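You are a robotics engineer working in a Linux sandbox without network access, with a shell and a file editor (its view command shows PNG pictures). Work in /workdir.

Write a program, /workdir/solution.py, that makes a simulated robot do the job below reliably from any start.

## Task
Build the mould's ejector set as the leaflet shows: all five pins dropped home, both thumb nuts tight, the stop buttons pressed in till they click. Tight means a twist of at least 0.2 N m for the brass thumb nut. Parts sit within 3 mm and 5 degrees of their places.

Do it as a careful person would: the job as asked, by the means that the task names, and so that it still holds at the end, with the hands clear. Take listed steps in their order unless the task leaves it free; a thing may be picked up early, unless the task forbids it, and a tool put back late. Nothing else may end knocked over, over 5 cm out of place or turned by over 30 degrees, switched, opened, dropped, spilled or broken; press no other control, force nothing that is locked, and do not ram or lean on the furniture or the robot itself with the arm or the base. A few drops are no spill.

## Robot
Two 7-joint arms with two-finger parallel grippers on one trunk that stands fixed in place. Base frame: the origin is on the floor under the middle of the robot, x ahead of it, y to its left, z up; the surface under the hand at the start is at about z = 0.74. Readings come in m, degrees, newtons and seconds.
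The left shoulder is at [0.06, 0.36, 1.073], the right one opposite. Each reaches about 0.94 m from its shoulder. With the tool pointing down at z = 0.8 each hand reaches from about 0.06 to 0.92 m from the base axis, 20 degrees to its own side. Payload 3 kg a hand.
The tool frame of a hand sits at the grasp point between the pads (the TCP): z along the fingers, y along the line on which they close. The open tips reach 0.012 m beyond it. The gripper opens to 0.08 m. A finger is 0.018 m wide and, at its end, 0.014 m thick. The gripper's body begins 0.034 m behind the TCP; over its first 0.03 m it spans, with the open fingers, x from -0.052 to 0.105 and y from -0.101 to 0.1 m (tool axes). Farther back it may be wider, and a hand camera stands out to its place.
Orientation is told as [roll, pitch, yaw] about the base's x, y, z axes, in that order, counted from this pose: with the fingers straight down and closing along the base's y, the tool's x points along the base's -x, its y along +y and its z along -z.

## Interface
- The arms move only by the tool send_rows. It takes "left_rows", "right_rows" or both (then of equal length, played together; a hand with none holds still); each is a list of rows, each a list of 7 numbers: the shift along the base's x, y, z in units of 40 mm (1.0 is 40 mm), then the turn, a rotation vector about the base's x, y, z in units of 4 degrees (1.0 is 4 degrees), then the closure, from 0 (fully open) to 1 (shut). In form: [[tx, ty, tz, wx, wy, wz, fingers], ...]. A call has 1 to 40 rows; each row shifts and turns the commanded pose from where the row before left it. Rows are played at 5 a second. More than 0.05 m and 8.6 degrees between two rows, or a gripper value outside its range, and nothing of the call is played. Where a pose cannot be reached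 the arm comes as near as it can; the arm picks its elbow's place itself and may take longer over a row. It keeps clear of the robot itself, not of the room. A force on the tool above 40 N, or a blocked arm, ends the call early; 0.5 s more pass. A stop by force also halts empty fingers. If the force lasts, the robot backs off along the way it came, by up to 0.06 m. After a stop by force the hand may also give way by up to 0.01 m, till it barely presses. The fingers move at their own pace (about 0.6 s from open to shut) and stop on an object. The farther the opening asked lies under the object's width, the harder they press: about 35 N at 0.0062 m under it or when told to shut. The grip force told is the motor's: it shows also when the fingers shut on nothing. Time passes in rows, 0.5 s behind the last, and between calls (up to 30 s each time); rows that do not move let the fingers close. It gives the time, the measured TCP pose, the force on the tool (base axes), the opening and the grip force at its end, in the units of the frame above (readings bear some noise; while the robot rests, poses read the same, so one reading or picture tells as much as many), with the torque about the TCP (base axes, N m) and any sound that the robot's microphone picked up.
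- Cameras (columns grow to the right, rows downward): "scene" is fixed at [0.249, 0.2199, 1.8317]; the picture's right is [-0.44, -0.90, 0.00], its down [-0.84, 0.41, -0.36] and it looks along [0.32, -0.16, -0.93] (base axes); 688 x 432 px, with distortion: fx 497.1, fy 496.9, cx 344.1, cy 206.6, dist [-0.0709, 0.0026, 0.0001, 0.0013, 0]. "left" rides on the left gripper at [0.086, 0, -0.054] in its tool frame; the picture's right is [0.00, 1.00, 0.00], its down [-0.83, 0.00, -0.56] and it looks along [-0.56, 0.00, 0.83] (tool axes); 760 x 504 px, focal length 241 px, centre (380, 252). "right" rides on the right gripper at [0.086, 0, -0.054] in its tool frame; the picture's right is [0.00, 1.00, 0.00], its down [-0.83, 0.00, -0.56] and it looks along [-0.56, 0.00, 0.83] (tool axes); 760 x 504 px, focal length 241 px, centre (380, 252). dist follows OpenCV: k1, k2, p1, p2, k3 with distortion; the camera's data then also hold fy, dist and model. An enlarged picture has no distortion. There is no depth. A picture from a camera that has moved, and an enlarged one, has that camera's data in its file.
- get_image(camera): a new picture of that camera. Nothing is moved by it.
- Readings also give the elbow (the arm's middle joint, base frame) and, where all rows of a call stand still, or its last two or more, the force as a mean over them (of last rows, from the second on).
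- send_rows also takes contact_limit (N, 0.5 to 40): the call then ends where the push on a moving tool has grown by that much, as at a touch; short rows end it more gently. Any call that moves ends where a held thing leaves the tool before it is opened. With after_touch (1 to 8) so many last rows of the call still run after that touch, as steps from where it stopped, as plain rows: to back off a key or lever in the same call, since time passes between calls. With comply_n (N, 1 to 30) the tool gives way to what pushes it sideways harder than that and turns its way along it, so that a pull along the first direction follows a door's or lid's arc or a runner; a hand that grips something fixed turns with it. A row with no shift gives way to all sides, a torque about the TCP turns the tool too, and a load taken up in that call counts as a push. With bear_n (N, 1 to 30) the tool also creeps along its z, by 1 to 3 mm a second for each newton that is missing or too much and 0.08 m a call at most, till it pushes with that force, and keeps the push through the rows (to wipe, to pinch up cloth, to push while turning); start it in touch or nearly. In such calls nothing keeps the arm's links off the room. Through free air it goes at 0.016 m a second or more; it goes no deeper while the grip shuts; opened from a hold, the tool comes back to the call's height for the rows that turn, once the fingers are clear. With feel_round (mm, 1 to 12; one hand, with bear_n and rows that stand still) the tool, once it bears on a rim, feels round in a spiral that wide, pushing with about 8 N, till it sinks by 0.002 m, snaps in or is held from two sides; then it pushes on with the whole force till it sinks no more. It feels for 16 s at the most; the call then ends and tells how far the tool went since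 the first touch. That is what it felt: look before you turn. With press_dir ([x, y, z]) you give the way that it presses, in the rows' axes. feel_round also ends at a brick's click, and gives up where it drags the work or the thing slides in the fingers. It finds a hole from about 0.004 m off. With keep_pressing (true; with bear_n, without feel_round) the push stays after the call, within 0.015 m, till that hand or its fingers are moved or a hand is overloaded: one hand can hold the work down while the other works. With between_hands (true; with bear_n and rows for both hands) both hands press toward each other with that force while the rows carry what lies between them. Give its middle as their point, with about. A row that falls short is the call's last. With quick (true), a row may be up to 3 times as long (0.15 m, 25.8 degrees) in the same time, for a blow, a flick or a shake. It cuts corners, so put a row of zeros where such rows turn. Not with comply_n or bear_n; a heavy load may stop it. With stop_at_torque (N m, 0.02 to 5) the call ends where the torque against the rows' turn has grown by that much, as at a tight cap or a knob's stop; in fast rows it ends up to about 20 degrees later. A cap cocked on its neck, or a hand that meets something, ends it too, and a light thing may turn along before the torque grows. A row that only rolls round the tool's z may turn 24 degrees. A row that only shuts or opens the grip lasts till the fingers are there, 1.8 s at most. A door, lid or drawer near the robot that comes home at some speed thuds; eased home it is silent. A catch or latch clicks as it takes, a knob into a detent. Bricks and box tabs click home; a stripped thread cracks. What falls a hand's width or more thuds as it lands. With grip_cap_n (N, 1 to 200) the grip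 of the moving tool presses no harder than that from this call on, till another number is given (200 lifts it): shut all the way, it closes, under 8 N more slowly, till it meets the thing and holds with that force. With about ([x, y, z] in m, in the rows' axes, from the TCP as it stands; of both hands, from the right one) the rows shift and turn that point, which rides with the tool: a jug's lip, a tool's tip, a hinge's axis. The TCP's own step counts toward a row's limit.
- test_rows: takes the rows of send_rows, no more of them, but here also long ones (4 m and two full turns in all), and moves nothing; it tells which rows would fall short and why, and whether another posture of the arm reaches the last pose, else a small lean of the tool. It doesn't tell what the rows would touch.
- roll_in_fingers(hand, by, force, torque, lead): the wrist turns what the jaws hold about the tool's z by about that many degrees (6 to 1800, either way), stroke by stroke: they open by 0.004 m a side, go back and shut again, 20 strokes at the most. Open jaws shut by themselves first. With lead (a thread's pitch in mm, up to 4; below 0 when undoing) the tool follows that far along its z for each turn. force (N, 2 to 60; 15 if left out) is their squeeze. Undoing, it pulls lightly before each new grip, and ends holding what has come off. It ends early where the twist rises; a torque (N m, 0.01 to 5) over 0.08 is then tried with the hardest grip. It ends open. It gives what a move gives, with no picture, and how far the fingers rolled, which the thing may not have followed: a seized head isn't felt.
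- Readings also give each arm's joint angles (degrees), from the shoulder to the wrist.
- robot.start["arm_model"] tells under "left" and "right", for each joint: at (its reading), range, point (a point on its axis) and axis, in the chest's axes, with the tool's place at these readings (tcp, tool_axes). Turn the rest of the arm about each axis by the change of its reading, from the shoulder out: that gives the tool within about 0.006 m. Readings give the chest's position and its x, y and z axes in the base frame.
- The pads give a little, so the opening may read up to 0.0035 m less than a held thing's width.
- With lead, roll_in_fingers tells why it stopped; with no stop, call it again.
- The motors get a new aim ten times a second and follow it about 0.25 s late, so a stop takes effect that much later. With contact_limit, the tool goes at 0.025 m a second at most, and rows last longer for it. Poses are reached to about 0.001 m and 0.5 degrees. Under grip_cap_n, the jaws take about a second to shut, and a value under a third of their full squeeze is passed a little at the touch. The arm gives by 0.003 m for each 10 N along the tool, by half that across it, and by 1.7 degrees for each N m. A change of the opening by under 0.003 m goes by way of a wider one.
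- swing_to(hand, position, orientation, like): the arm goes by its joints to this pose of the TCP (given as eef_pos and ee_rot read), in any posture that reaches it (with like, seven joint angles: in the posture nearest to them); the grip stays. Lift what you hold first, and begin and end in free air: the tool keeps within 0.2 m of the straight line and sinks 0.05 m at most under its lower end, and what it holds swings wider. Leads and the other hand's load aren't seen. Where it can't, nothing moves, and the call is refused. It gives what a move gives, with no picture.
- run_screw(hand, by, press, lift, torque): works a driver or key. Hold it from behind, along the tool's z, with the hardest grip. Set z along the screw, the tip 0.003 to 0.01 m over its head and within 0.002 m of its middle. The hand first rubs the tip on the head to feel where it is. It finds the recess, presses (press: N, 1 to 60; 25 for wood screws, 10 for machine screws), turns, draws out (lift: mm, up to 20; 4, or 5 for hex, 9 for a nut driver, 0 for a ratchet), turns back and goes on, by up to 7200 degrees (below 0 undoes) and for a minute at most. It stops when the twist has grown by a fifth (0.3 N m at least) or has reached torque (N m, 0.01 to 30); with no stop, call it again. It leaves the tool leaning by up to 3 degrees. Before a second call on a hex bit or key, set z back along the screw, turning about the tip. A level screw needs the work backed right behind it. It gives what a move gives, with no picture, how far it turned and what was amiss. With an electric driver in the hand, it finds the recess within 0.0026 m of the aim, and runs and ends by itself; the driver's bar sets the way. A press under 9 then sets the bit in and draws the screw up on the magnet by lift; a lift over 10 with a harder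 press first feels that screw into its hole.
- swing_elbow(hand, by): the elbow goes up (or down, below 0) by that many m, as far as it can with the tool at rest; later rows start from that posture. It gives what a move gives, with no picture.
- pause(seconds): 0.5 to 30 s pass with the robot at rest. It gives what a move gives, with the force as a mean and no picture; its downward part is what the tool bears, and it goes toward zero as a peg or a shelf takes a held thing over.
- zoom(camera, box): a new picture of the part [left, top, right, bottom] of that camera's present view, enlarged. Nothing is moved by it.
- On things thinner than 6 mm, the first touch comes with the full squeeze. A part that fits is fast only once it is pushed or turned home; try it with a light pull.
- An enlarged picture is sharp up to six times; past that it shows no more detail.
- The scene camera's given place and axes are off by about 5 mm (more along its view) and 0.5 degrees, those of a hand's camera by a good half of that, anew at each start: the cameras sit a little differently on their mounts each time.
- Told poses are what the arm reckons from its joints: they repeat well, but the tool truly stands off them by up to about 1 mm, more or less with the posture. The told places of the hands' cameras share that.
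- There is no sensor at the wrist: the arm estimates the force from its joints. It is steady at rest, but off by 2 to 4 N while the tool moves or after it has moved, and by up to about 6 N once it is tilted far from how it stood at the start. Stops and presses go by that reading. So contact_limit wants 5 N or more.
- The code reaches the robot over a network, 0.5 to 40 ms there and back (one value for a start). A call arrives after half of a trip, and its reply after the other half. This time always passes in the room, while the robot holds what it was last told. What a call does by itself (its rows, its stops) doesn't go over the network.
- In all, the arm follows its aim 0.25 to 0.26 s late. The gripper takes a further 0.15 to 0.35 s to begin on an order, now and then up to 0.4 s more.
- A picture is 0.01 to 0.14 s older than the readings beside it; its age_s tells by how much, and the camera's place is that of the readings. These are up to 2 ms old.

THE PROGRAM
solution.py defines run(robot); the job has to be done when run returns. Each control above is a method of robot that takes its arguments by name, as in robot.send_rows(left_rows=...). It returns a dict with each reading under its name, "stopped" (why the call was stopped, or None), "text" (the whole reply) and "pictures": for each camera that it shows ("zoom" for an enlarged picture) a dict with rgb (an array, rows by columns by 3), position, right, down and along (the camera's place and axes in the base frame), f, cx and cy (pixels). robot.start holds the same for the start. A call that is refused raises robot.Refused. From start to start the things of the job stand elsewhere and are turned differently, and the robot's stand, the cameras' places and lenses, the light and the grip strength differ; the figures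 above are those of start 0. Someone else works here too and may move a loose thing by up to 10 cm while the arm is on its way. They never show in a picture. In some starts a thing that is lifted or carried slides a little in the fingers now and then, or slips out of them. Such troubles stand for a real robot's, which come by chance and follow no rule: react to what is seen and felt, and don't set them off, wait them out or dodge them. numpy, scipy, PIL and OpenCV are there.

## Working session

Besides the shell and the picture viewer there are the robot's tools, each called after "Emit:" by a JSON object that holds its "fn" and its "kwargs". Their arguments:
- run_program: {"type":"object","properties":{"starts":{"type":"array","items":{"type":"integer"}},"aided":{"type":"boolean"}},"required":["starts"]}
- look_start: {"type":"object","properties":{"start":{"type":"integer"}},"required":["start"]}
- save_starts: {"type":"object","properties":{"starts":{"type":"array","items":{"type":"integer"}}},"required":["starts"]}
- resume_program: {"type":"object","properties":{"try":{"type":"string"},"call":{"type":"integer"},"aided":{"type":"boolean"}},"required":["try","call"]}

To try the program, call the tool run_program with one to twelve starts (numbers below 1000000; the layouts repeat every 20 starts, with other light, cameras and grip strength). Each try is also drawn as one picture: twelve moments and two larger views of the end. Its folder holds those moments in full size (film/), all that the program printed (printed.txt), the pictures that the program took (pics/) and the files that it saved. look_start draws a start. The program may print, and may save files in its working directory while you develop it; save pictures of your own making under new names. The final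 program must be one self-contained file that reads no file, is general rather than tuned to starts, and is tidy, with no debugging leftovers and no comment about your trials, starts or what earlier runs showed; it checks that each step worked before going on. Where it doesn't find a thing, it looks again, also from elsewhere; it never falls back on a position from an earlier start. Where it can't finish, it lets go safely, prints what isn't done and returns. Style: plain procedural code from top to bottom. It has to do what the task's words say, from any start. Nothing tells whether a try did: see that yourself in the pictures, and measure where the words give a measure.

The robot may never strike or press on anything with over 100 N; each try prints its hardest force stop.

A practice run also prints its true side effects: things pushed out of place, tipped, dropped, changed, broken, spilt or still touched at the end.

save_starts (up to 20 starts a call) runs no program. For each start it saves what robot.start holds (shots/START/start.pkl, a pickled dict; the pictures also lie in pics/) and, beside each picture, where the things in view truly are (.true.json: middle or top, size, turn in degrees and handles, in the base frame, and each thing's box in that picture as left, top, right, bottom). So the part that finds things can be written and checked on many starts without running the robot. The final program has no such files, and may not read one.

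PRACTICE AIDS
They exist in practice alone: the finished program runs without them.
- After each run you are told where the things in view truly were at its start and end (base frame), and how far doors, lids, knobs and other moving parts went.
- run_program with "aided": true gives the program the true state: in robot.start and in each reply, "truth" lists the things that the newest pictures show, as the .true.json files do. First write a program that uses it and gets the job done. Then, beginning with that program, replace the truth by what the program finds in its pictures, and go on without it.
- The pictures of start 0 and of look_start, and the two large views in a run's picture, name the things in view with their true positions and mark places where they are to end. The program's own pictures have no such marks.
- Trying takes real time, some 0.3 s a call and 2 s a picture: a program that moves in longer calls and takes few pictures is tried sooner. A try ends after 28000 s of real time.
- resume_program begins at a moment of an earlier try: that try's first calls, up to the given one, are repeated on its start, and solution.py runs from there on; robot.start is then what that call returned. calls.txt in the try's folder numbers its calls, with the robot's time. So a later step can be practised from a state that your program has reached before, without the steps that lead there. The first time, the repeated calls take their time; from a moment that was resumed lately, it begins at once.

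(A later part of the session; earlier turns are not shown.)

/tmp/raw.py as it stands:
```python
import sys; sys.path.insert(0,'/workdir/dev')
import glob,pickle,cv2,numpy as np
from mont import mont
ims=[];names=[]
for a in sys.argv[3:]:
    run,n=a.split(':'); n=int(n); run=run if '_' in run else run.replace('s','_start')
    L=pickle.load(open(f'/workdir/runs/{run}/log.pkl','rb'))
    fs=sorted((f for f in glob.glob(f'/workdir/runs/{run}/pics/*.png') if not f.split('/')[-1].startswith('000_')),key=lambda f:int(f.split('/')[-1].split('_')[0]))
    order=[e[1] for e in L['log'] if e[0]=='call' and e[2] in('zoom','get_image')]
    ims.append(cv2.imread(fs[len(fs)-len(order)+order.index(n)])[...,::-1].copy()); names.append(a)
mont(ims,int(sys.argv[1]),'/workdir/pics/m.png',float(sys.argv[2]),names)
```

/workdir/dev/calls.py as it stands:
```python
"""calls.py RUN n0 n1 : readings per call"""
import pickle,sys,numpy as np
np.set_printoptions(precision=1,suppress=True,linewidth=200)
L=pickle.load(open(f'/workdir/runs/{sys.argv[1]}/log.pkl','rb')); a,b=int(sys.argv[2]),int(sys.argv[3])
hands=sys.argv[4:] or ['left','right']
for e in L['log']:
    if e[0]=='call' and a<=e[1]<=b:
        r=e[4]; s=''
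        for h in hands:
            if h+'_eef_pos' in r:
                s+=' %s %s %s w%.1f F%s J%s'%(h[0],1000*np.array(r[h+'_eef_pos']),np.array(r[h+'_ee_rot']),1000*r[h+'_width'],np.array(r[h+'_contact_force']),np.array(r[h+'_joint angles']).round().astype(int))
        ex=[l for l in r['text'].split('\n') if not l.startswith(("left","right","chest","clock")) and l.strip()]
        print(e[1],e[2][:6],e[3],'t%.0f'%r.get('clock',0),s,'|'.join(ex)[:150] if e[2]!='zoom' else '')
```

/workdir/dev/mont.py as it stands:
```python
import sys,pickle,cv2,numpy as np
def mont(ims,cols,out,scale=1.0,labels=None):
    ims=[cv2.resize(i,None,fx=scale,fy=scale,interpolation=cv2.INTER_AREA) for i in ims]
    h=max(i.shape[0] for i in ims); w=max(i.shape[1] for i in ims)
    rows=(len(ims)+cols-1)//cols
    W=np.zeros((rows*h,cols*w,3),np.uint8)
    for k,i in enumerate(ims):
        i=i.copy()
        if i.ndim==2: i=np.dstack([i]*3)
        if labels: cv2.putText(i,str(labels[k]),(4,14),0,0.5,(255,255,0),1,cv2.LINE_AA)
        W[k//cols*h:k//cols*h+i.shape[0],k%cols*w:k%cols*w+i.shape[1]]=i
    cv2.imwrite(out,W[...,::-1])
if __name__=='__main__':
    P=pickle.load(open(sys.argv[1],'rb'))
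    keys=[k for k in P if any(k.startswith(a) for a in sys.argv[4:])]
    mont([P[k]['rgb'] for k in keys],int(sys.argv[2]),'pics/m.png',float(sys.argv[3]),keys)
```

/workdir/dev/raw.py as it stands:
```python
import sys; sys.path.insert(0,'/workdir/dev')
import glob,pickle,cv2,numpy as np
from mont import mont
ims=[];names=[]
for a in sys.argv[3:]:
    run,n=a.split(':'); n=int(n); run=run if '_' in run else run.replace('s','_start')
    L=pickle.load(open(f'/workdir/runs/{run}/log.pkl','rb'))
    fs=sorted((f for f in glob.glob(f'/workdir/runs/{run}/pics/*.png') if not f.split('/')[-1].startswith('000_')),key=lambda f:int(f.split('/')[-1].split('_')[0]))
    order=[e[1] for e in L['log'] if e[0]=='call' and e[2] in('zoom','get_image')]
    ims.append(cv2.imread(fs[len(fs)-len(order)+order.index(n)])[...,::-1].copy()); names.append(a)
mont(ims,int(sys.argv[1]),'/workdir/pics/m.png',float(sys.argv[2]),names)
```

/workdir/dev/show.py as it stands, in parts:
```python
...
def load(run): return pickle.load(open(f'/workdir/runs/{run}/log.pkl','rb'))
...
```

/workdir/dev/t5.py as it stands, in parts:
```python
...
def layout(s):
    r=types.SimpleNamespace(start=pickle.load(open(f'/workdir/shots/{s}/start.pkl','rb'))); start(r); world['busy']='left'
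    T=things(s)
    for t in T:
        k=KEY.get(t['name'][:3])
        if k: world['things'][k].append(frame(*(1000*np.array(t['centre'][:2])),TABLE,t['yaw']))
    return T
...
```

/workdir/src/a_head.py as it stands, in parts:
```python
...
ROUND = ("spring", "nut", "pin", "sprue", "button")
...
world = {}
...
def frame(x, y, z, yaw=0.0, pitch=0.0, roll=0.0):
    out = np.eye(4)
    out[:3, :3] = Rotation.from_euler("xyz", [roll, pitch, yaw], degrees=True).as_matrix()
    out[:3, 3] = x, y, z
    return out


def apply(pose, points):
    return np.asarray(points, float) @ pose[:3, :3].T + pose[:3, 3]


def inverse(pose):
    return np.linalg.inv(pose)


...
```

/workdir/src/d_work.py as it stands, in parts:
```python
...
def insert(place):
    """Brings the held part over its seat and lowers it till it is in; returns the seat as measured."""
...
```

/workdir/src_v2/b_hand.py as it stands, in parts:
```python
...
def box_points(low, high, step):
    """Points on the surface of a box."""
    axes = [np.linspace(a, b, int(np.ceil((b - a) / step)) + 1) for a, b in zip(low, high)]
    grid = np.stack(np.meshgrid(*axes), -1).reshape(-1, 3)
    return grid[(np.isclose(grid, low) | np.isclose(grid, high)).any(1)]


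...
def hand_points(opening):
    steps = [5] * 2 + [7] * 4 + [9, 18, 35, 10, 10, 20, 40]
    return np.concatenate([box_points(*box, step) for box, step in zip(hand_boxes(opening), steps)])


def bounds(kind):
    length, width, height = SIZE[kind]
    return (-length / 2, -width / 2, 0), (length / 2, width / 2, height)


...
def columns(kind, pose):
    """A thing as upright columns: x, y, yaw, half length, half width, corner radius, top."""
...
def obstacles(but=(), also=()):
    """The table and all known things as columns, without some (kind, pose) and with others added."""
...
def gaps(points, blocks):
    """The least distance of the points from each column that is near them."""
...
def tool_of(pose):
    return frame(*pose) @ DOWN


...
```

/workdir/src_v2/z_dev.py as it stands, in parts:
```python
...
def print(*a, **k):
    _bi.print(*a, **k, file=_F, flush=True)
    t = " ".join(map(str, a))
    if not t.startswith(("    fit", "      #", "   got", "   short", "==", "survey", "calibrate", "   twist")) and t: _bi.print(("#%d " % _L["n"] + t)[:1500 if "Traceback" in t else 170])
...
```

View /workdir/pics/m1.png

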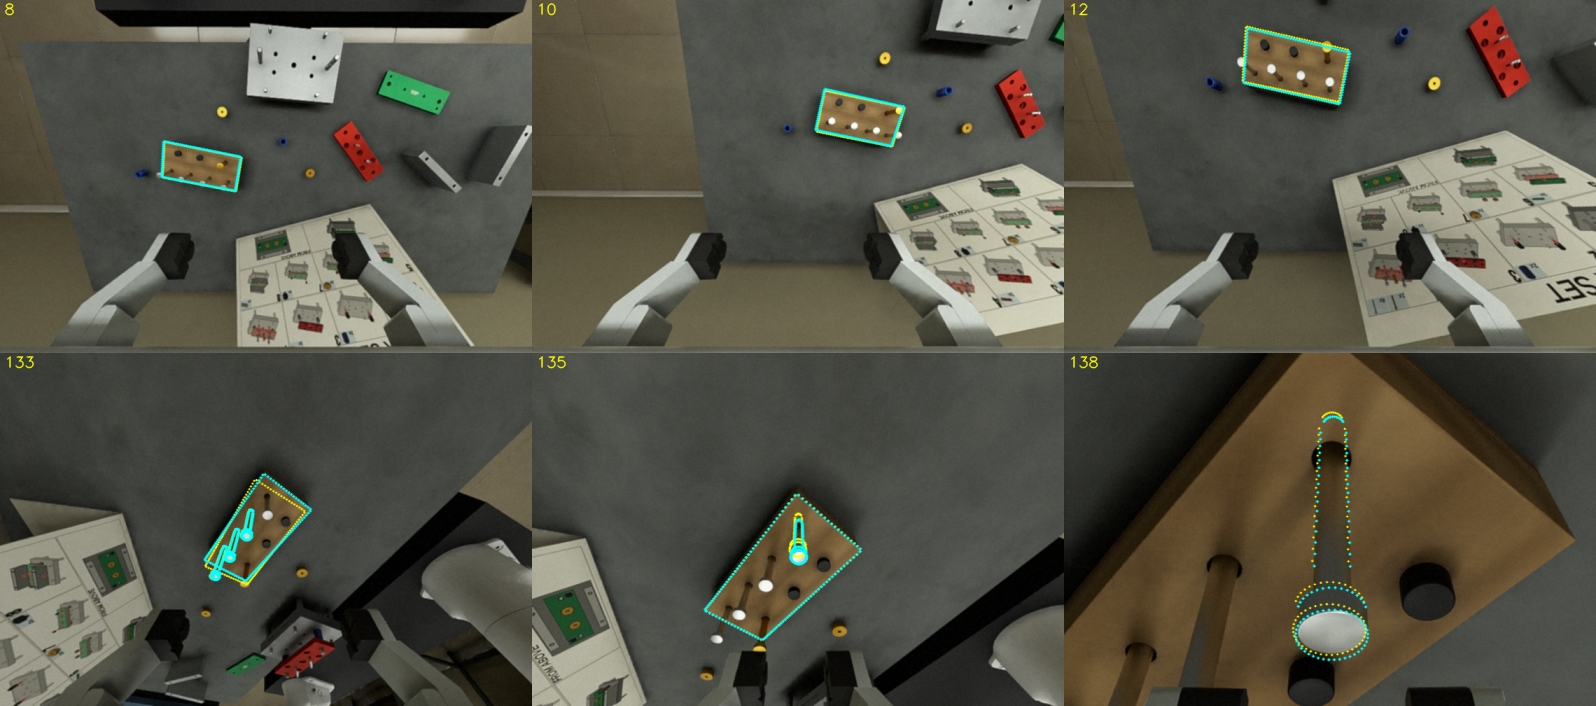

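```bash
cd /workdir && cat > dev/t12.py <<'EOF'
import pickle,glob,numpy as np
snaps=pickle.load(open('/workdir/dev/layouts.pkl','rb'))
T=[];F=[]
for f in sorted(glob.glob('/workdir/runs/0[23]*/log.pkl')):
    run=f.split('/')[-2]
    if run<'027': continue
    s=int(run.split('start')[1])%20; L=pickle.load(open(f,'rb')); true=snaps[s]['things']['rack'][0]
    for e in L['log']:
        if e[0]=='fit' and e[2]=='rack' and e[4][0]==18:
            d=np.linalg.norm((e[7]-true)[:2,3]); (T if d<9 else F).append((round(float(e[8]),2),run,e[1],round(d),round(np.linalg.norm((e[3]-true)[:2,3]))))
print(len(T),sorted(T)[:14]); print(len(F),sorted(F)[::-1][:30])
EOF
python3 dev/t12.py; cat > /tmp/q.py <<'EOF'
import sys; sys.path.insert(0,'/workdir/dev')
from show import *
tool=tool_of([548,-445,768,0,0,0]); P=apply(tool,hand_points(38))
print('hand to pin', gaps(P,np.array(columns('pin',frame(534,-346,746)))))
EOF
python3 /tmp/q.py; python3 dev/calls.py 030_start49 43 48 right
```

```text
245 [(0.49, '030_start49', 12, 4, 9), (0.51, '030_start49', 8, 7, 5), (0.52, '029_start14', 10, 7, 8), (0.53, '027_start20', 3, 5, 1), (0.53, '030_start49', 10, 4, 1), (0.69, '030_start43', 10, 5, 6), (0.72, '028_start1', 3, 3, 7), (0.73, '029_start12', 8, 7, 9), (0.73, '029_start16', 10, 0, 2), (0.74, '028_start3', 10, 0, 2), (0.75, '030_start44', 3, 6, 8), (0.76, '029_start16', 8, 6, 6), (0.79, '027_start25', 8, 5, 3), (0.79, '029_start10', 10, 8, 9)]
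5 [(0.87, '030_start45', 10, 10, 10), (0.86, '027_start28', 10, 9, 9), (0.81, '027_start25', 10, 10, 10), (0.79, '028_start0', 3, 13, 11), (0.69, '030_start42', 3, 10, 10)]
hand to pin [-2.92]
43 zoom {'camera': 'right', 'box': [289, 229, 462, 343]} t0  
44 send_r {} t77  r [ 547.3 -445.6  787.8] [-0.2  0.1 -0.5] w38.1 F[-0.5  0.   0. ] J[  7  25 -15 137  17  20 -22] 
45 send_r {'contact_limit': 8} t78  r [ 548.3 -444.9  768.4] [0.1 0.1 0.1] w38.1 F[0.  0.  0.1] J[  5  28 -12 136  19  18 -24] 
46 send_r {} t80  r [ 548.3 -444.9  768.3] [0.2 0.2 0.1] w19.2 F[-0.4 -0.2 -0.1] J[  5  28 -12 136  19  18 -24] 
47 send_r {} t81  r [ 548.  -445.2  792.9] [0.1 0.1 0.1] w19.2 F[ 0.2  0.1 -0.7] J[  8  24 -16 137  18  21 -23] 
48 test_r {} t0  every row is in reach
```

```bash
cd /workdir && grep -v "twist\|calibrate" runs/030_start42/detail.txt | grep -v "share 0.[0-3]" | tail -42 | cut -c1-200; python3 dev/raw.py 3 0.7 030s42:369 030s42:391 030s44:55 030s44:57 030s44:59 030s44:61
```

```text
    fit #223 nut [-0.21  0.67  0.  ] [0. 0. 0.] share 0.93 [ 433.9 -129.   740. ] 0.1s
   got #227 right [ 434.  -129.   781.7    0.     0.2   -0.1] w 24.0
    fit #230 green [ 0.76 -0.41 -0.03] [ 0.    0.   -0.09] share 0.62 [625.7  26.8 855. ] 0.3s
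   short -0.1 False [0.0, 0.2, 5.5]
    fit #284 nut [ 0.6  -0.27  0.  ] [ 0.  0. -0.] share 0.86 [652.4  28.7 867. ] 0.1s
== nut (-27, 0, 867.0)  #284 t=426
    fit #286 nut [0.47 0.04 0.  ] [0. 0. 0.] share 0.91 [ 533.2 -107.5  740. ] 0.1s
   got plan #286 nut right rest 0 [ 533. -108.  748.] cost 2 
    fit #289 nut [0.43 1.07 0.  ] [0. 0. 0.] share 0.95 [ 533.6 -106.4  740. ] 0.1s
   got #293 right [ 534.  -106.8  782.1   39.8   -0.1    0.4] w 24.0
    fit #296 green [-0.38  0.57 -0.07] [ 0.    0.   -0.18] share 0.93 [624.5  27.8 854.9] 0.2s
   short 0.1 False [-1.9, 0.7, 4.6]
    fit #356 nut [0.12 0.5  0.  ] [ 0.  0. -0.] share 0.86 [598.1  26.  867. ] 0.1s
== button (73, -16.5, 858.0)  #356 t=549
    fit #358 rack [0.39 0.04 0.  ] [ 0.    0.   -0.04] share 1.00 [ 679.5 -258.5  740. ] 0.2s
    fit #358 button [-1.3   0.37  0.  ] [0. 0. 0.] share 0.65 [ 653.7 -265.2  771. ] 0.1s
   got plan #358 button right rest 0 [ 654. -265.  780.] cost 56 
    fit #361 button [ 0.09 -0.44  0.  ] [0. 0. 0.] share 0.75 [ 653.8 -265.6  771. ] 0.1s
   got #365 right [ 653.9 -264.9  819.9  -45.2    0.1   -0.1] w 14.9
      #367 send_rows heard: thud | stopped in row 20 (right hand): the held thing left the tool; the commanded pose is now the measured one
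Trying again: the button slipped out of the fingers
   search #367 button [ 672. -158.  858.]
    fit #369 rack [-0.32  1.21  0.  ] [0.   0.   0.02] share 1.00 [ 679.6 -258.7  740. ] 0.3s
    fit #369 button [-1.21  0.39  0.  ] [ 0.  0. -0.] share 0.68 [ 658.6 -320.3  771. ] 0.1s
    fit #369 button [ 0.8  -0.12  0.  ] [0. 0. 0.] share 0.54 [694.9 -45.5 740. ] 0.1s
    fit #369 button [ 1.64 -4.05  0.  ] [0. 0. 0.] share 0.59 [ 657.2 -316.2  780. ] 0.1s
    fit #369 examine button [(0, array([ 659., -320.,  780.]), np.float64(1.0)), (0, array([695., -46., 749.]), np.float64(1.0))]
   found #369 [(0, array([695., -46., 749.])), (0, array([ 660., -321.,  780.]))]
    fit #371 rack [ 1.42 -1.03  0.  ] [ 0.    0.   -0.05] share 0.93 [ 679.1 -259.3  740. ] 0.3s
    fit #371 rack [-0.06  0.54  0.  ] [0.   0.   0.03] share 0.89 [ 679.  -258.8  740. ] 0.2s
    fit #371 button [-3.31  0.16  0.  ] [ 0.  0. -0.] share 0.65 [ 655.8 -320.5  771. ] 0.1s
   got plan #371 button right rest 0 [ 656. -320.  780.] cost 55 
    fit #374 button [2.68 0.67 0.  ] [ 0.  0. -0.] share 0.76 [ 658.5 -319.8  771. ] 0.1s
   got #379 right [ 658.8 -319.7  819.3   -5.4    0.1    0.2] w 14.9
    fit #382 green [-0.45 -0.59  0.74] [0.   0.   0.37] share 0.63 [624.4  26.6 855.7] 0.2s
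      #386 send_rows heard: snap | stopped in row 7 (right hand): the force on the tool changed by as much as was asked; the commanded pose now lies on the row's line, as far along as the tool got
   short -0.3 True [1.2, 1.2, 1.4]
    fit #389 button [-0.63  0.23  0.  ] [ 0.  0. -0.] share 0.88 [698.2  15.8 858. ] 0.1s
== button (-73, 16.5, 858.0)  #389 t=592
    fit #391 button [ 4.67 -1.29  0.  ] [0. 0. 0.] share 0.47 [699.6 -46.8 740. ] 0.1s
Stopped: there is no room to take the button. Not built in: button, rail, rail.
calls 392 cpu 34 built 12
```

View /workdir/pics/m.png

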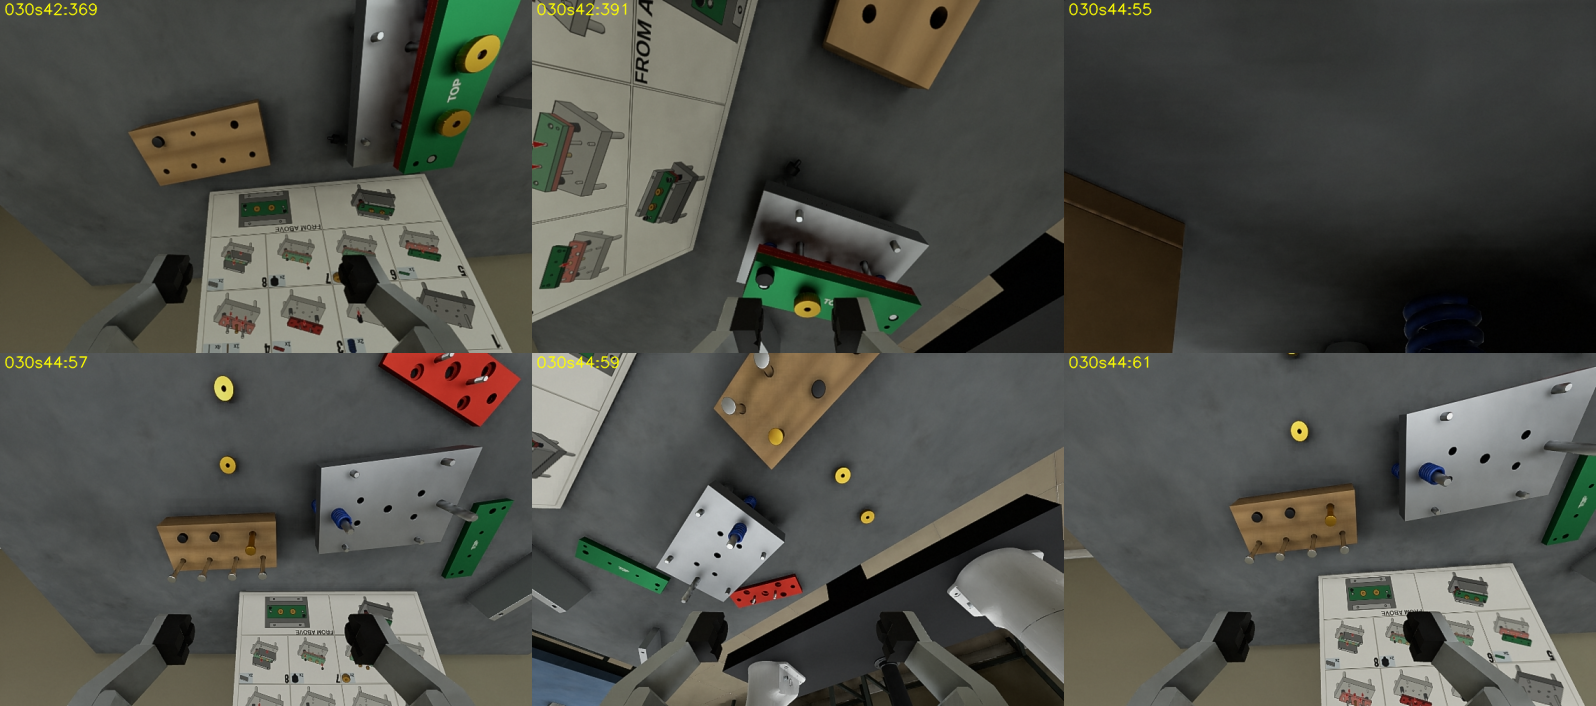

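```bash
cd /workdir && cat > /tmp/q.py <<'EOF'
import sys; sys.path.insert(0,'/workdir/dev')
from t5 import *
import copy,collections
snaps=pickle.load(open('/workdir/dev/layouts.pkl','rb')); rng=np.random.default_rng(0)
for kind in ('spring','nut','green','red'):
    D=[]
    for s in snaps:
        layout(s); world['things']=copy.deepcopy(snaps[s]['things']); core=world['things']['core'][0]
        for p0 in world['things'][kind]:
            bl=obstacles([(kind,p0),('core',core)])[1:]; cb=np.array(columns('core',core)[:1]); n=0
            for _ in range(300):
                a=rng.uniform(0,6.28); p=frame(*(rng.uniform(60,100)*np.array([np.cos(a),np.sin(a)])),0)@p0
                P=apply(p,box_points(*bounds(kind),12))
                if gaps(P,bl).min()<3 or p[0,3]<300: continue
                u,v=abs(apply(inverse(core),p[:3,3])[:2])-(95,66)
                D.append(max(u,v) if kind in ROUND else gaps(P,cb).min()); n+=1
                if n==40: break
    D=np.array(D); print(kind,[(a,b,round(((D>=a)&(D<b)).mean(),3)) for a,b in ((-99,-35),(-35,-17),(-17,0),(0,12),(12,30))])
EOF
python3 /tmp/q.py; grep -H "not where it was" runs/0{2[4-7],30}*/printed.txt | cut -c1-100; ls -d runs/0{2[4-7],30}* | wc -l; python3 dev/raw.py 2 1 030s44:55 030s42:391; python3 - <<'EOF'
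import cv2,numpy as np
im=cv2.imread('/workdir/pics/m.png').astype(np.float32); cv2.imwrite('/workdir/pics/m.png',(255*(im/255)**0.5).astype(np.uint8))
EOF
```

```text
spring [(-99, -35, np.float64(0.002)), (-35, -17, np.float64(0.012)), (-17, 0, np.float64(0.027)), (0, 12, np.float64(0.019)), (12, 30, np.float64(0.04))]
nut [(-99, -35, np.float64(0.002)), (-35, -17, np.float64(0.008)), (-17, 0, np.float64(0.012)), (0, 12, np.float64(0.019)), (12, 30, np.float64(0.039))]
green [(-99, -35, np.float64(0.0)), (-35, -17, np.float64(0.005)), (-17, 0, np.float64(0.009)), (0, 12, np.float64(0.012)), (12, 30, np.float64(0.026))]
red [(-99, -35, np.float64(0.064)), (-35, -17, np.float64(0.106)), (-17, 0, np.float64(0.08)), (0, 12, np.float64(0.045)), (12, 30, np.float64(0.068))]
runs/024_start37/printed.txt:#291 Trying again: the nut is not where it was
runs/025_start24/printed.txt:#204 Trying again: the spring is not where it was
runs/025_start34/printed.txt:#199 Trying again: the spring is not where it was
runs/026_start33/printed.txt:#249 Trying again: the pin is not where it was
runs/026_start33/printed.txt:#267 Trying again: the pin is not where it was
runs/026_start33/printed.txt:#317 Trying again: the pin is not where it was
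runs/026_start33/printed.txt:#335 Trying again: the pin is not where it was
runs/026_start33/printed.txt:#443 Trying again: the pin is not where it was
runs/026_start33/printed.txt:#461 Trying again: the pin is not where it was
runs/026_start33/printed.txt:#479 Trying again: the pin is not where it was
runs/026_start33/printed.txt:#497 Trying again: the pin is not where it was
runs/026_start58/printed.txt:#268 Trying again: the pin is not where it was
runs/027_start21/printed.txt:#208 Trying again: the green is not where it was
runs/027_start25/printed.txt:#434 Trying again: the rail is not where it was
runs/027_start32/printed.txt:#206 Trying again: the green is not where it was
runs/027_start58/printed.txt:#329 Trying again: the nut is not where it was
runs/030_start35/printed.txt:#55 Trying again: the spring is not where it was
runs/030_start44/printed.txt:#55 Trying again: the spring is not where it was
runs/030_start49/printed.txt:#186 Trying again: the pin is not where it was
44
```

View /workdir/pics/m.png

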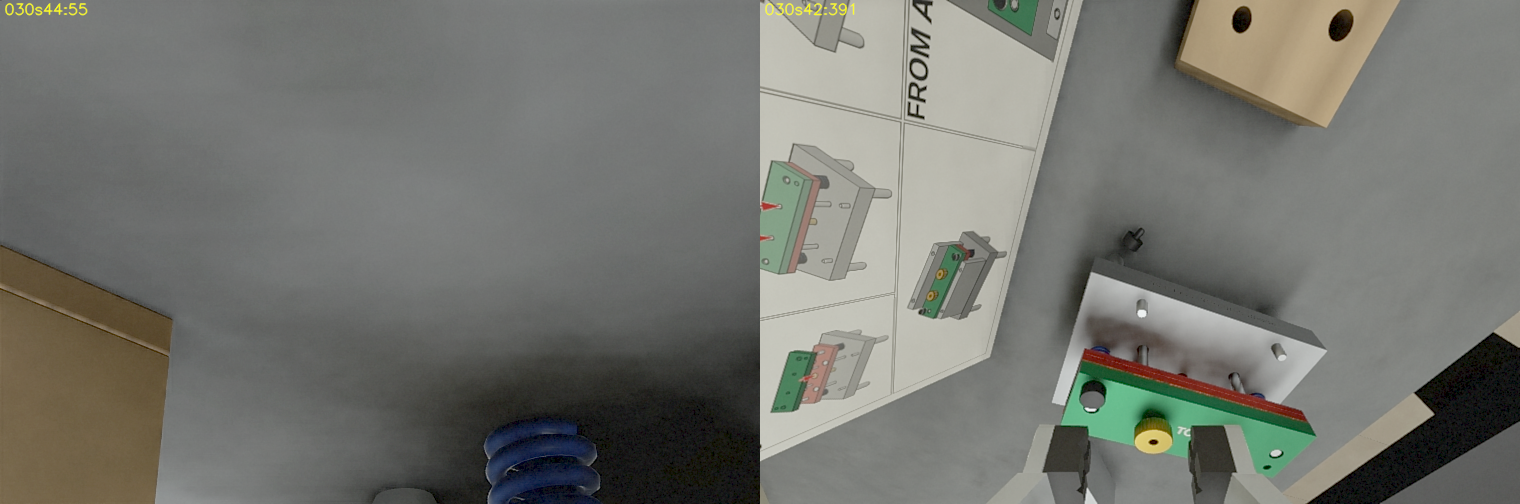

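```bash
cd /workdir && wc -l src/*.py && ls dev runs | head -120 && cat src/a_head.py
```

```text
  156 src/a_head.py
  329 src/b_hand.py
  555 src/c_see.py
  560 src/d_work.py
   86 src/z_dev.py
 1686 total
dev:
ba.py
ba2.py
ba3.py
calR.pkl
calls.py
ex.py
hand.py
lay.py
layouts.pkl
lib0.py
lib1.py
mask.py
mk.py
mont.py
multi.py
nut.py
nut2.py
nut3.py
pts.py
raw.py
reach.pkl
reach.py
show.py
slips.py
t1.py
t10.py
t11.py
t12.py
t2.py
t3.py
t4.py
t5.py
t6.py
t7.py
t8.py
t9.py
truth.py
x_drop.py
x_feel.py
x_nut.py
x_slip.py
xs.py

runs:
002_start0
003_start0
004_start0
005_start0
006_start0
007_start0
008_start0
009_start0
010_start0
011_start0
012_start0
013_start0
014_start0
015_start0
016_start0
017_start0
017_start1
017_start2
017_start3
017_start4
017_start5
017_start6
017_start7
017_start8
017_start9
018_start0
019_start1
019_start2
019_start3
020_start1
021_start10
021_start11
021_start12
021_start13
021_start14
021_start15
021_start4
021_start5
021_start6
021_start7
021_start8
021_start9
022_start11
022_start12
022_start9
023_start13
023_start16
023_start17
023_start18
023_start4
023_start6
024_start22
024_start23
024_start24
024_start26
024_start27
024_start32
024_start33
024_start34
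024_start36
024_start37
024_start38
024_start39
025_start22
025_start24
025_start27
025_start34
025_start39
026_start23
026_start33
026_start58
027_start19
027_start20
027_start21
027_start24
"""Builds the mould's ejector set: springs, red plate, pins, green plate, nuts, buttons, rails.

Lengths are in millimetres and angles in degrees. A part's frame lies at the middle of its
underside as it stands in the finished set, with x along its length. A hand's pose is
(x, y, z, yaw, pitch, roll), with the yaw counted on past 180 degrees as the wrist turns.
"""
import functools
import itertools
import re

import cv2
import numpy as np
from scipy.optimize import least_squares
from scipy.spatial.transform import Rotation

TABLE = 740.0
TABLE_LOW, TABLE_HIGH = np.array([150, -700]), np.array([1000, 700])
CORE_TOP = TABLE + 73
RED_TOP = CORE_TOP + 42
GREEN_TOP = RED_TOP + 12
POST_TOP = CORE_TOP + 53
STUD_TOP = RED_TOP + 23
RACK_TOP = TABLE + 40
NUT_TURN = 6 * 360.0

# Places on the core plate and on the pin block, in their own frames.
POSTS = [(70, 0), (-70, 0)]
STUDS = [(27, 0), (-27, 0)]
PIN_HOLES = [(40, 17), (40, -17), (-40, 17), (-40, -17)]
BUTTON_HOLES = [(73, -16.5), (-73, 16.5)]
RAIL_LINES = [(0, 55), (0, -55)]
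DOWELS = [(55, 55), (-55, 55), (55, -55), (-55, -55)]
RACK_SLOTS = {"pin": [(-75, 25), (-25, 25), (25, 25), (75, 25)],
              "sprue": [(-60, -25)], "button": [(5, -25), (60, -25)]}

# Length, width and height of the things on the table.
SIZE = {"core": (190, 132, 73), "rack": (200, 96, 40), "red": (170, 54, 12), "green": (170, 54, 12),
        "rail": (150, 18, 62), "spring": (20, 20, 30), "nut": (25, 25, 15),
        "pin": (14, 14, 88), "sprue": (16, 16, 88), "button": (16, 16, 18), "leaflet": (420, 193, 265)}
ROUND = ("spring", "nut", "pin", "sprue", "button")
PINS = ("pin", "sprue")
PAINTED = ("spring", "red", "green")
FREE_STANDING = ("core", "rack", "red", "green", "rail", "spring", "nut")

# The build in the leaflet's order: each part and where its frame ends up on the core plate.
STEPS = ([("spring", (x, y, CORE_TOP)) for x, y in POSTS] + [("red", (0, 0, RED_TOP - 12))]
         + [("pin", (x, y, RED_TOP - 88)) for x, y in PIN_HOLES] + [("sprue", (0, 0, RED_TOP - 88))]
         + [("green", (0, 0, RED_TOP))] + [("nut", (x, y, GREEN_TOP)) for x, y in STUDS]
         + [("button", (x, y, GREEN_TOP - 9)) for x, y in BUTTON_HOLES]
         + [("rail", (x, y, CORE_TOP)) for x, y in RAIL_LINES])

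# For each part: height of the grasp point over its frame, width held, opening to pick and to let go,
# the part that it is aimed by, how far over its seat it first meets its guide and is let go,
# and by how much the hand may stop short of that with the part in.
HANDLING = {"spring": dict(height=28, width=20, wide=38, loose=30, guide="core", entry=53, drop=0, slack=12),
            "red": dict(height=29, width=60, wide=78, loose=72, guide="core", entry=23, drop=0, slack=3),
            "pin": dict(height=73.5, width=8, wide=26, loose=22, guide="red", entry=88, drop=30, slack=5),
            "sprue": dict(height=73.5, width=10, wide=28, loose=23, guide="red", entry=88, drop=30, slack=5),
            "green": dict(height=15, width=54, wide=76, loose=66, guide="red", entry=23, drop=0, slack=3),
            "nut": dict(height=17, width=25, wide=42, loose=36, guide="green", entry=11, drop=6, slack=2.5),
            "button": dict(height=23.5, width=16, wide=32, loose=26, guide="green", entry=9, drop=0, slack=6),
            "rail": dict(height=61, width=18, wide=40, loose=25, guide="core", entry=14, drop=0, slack=3)}

# The ways in which a thing may rest on something flat, upright first: pitch, roll, height of its middle.
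RESTS = {kind: [(0, 0, height / 2)] for kind, (_, _, height) in SIZE.items()}
RESTS["spring"] += [(90, 0, 10)]
RESTS["rail"] += [(0, 90, 9), (90, 0, 75)]

# Ways to take a part that has fallen over: its rest; how far from its middle and, with the fingertips,
# over the ground the hand goes; the hand's yaw and pitch; the width held; and how far over its seat
# the part is then let go (None: it can only be set down again).
FALLEN = {"spring": [(1, 3, 1.5, yaw, pitch, 20, 10) for yaw, pitch in ((0, 45), (0, 35), (180, -24))]
          + [(1, 0, 1.5, 0, 0, 20, None)] + [(1, 0, 2, 90, pitch, 30, None) for pitch in (0, 25, 45)],
          "rail": [(1, along, 2, yaw, pitch, 62, None) for along, yaw, pitch in ((8, 0, 35), (6, 180, -24), (0, 0, 0))]
          + [(2, 27, 66, 0, pitch, 18, None) for pitch in (45, 52, 59)] + [(2, 0, 134, 0, 0, 18, None)]}

HANDS = ("left", "right")
SIDE = {"left": 1, "right": -1}
DOWN = np.diag([-1.0, 1.0, -1.0, 1.0])
CAMERA_AT = np.array([86.0, 0.0, -54.0])
CAMERA_AXES = np.array([[0, 1, 0], [-0.8266, 0, -0.5628], [-0.5628, 0, 0.8266]])
LENS = {"f": 241.0, "cx": 380.0, "cy": 252.0}

world = {}


class Trouble(Exception):
    """A step cannot be finished."""


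class Mishap(Exception):
    """One attempt at a step failed; it can be tried again."""


# ---------------------------------------------------------------- frames

def frame(x, y, z, yaw=0.0, pitch=0.0, roll=0.0):
    out = np.eye(4)
    out[:3, :3] = Rotation.from_euler("xyz", [roll, pitch, yaw], degrees=True).as_matrix()
    out[:3, 3] = x, y, z
    return out


def apply(pose, points):
    return np.asarray(points, float) @ pose[:3, :3].T + pose[:3, 3]


def inverse(pose):
    return np.linalg.inv(pose)


def heading(pose):
    return np.degrees(np.arctan2(pose[1, 0], pose[0, 0]))


def wrap(angle, period=360.0):
    return (angle + period / 2) % period - period / 2


def distance(a, b):
    return float(np.hypot(a[0] - b[0], a[1] - b[1]))


def corners(low, high):
    return np.array(list(itertools.product(*zip(low, high))), float)


def middle_of(kind, pose):
    return apply(pose, (0, 0, SIZE[kind][2] / 2))


def about_middle(kind, x, y, z, yaw=0.0, pitch=0.0, roll=0.0):
    """The pose of a part that has its middle at x, y, z."""
    return frame(x, y, z, yaw, pitch, roll) @ frame(0, 0, -SIZE[kind][2] / 2)


def resting(kind, rest, x, y, ground, yaw):
    pitch, roll, height = RESTS[kind][rest]
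    return about_middle(kind, x, y, ground + height, yaw, pitch, roll)


def twins(kind, pose):
    """All the poses that a part could as well be said to have, since it looks the same so turned."""
    return [pose @ about_middle(kind, 0, 0, SIZE[kind][2] / 2, turn, 0, flip)
            for flip in ((0, 180) if kind in FALLEN else (0,)) for turn in range(0, 360, 10 if kind in ROUND else 180)]


def rest_of(kind, pose):
    """Which of a part's rests a pose is nearest to."""
    return int(np.argmax([abs(pose[2, :3]) @ abs(frame(0, 0, 0, 0, pitch, roll)[2, :3]) for pitch, roll, _ in RESTS[kind]]))


def upright(pose):
    return pose[2, 2] > 0.9995
```

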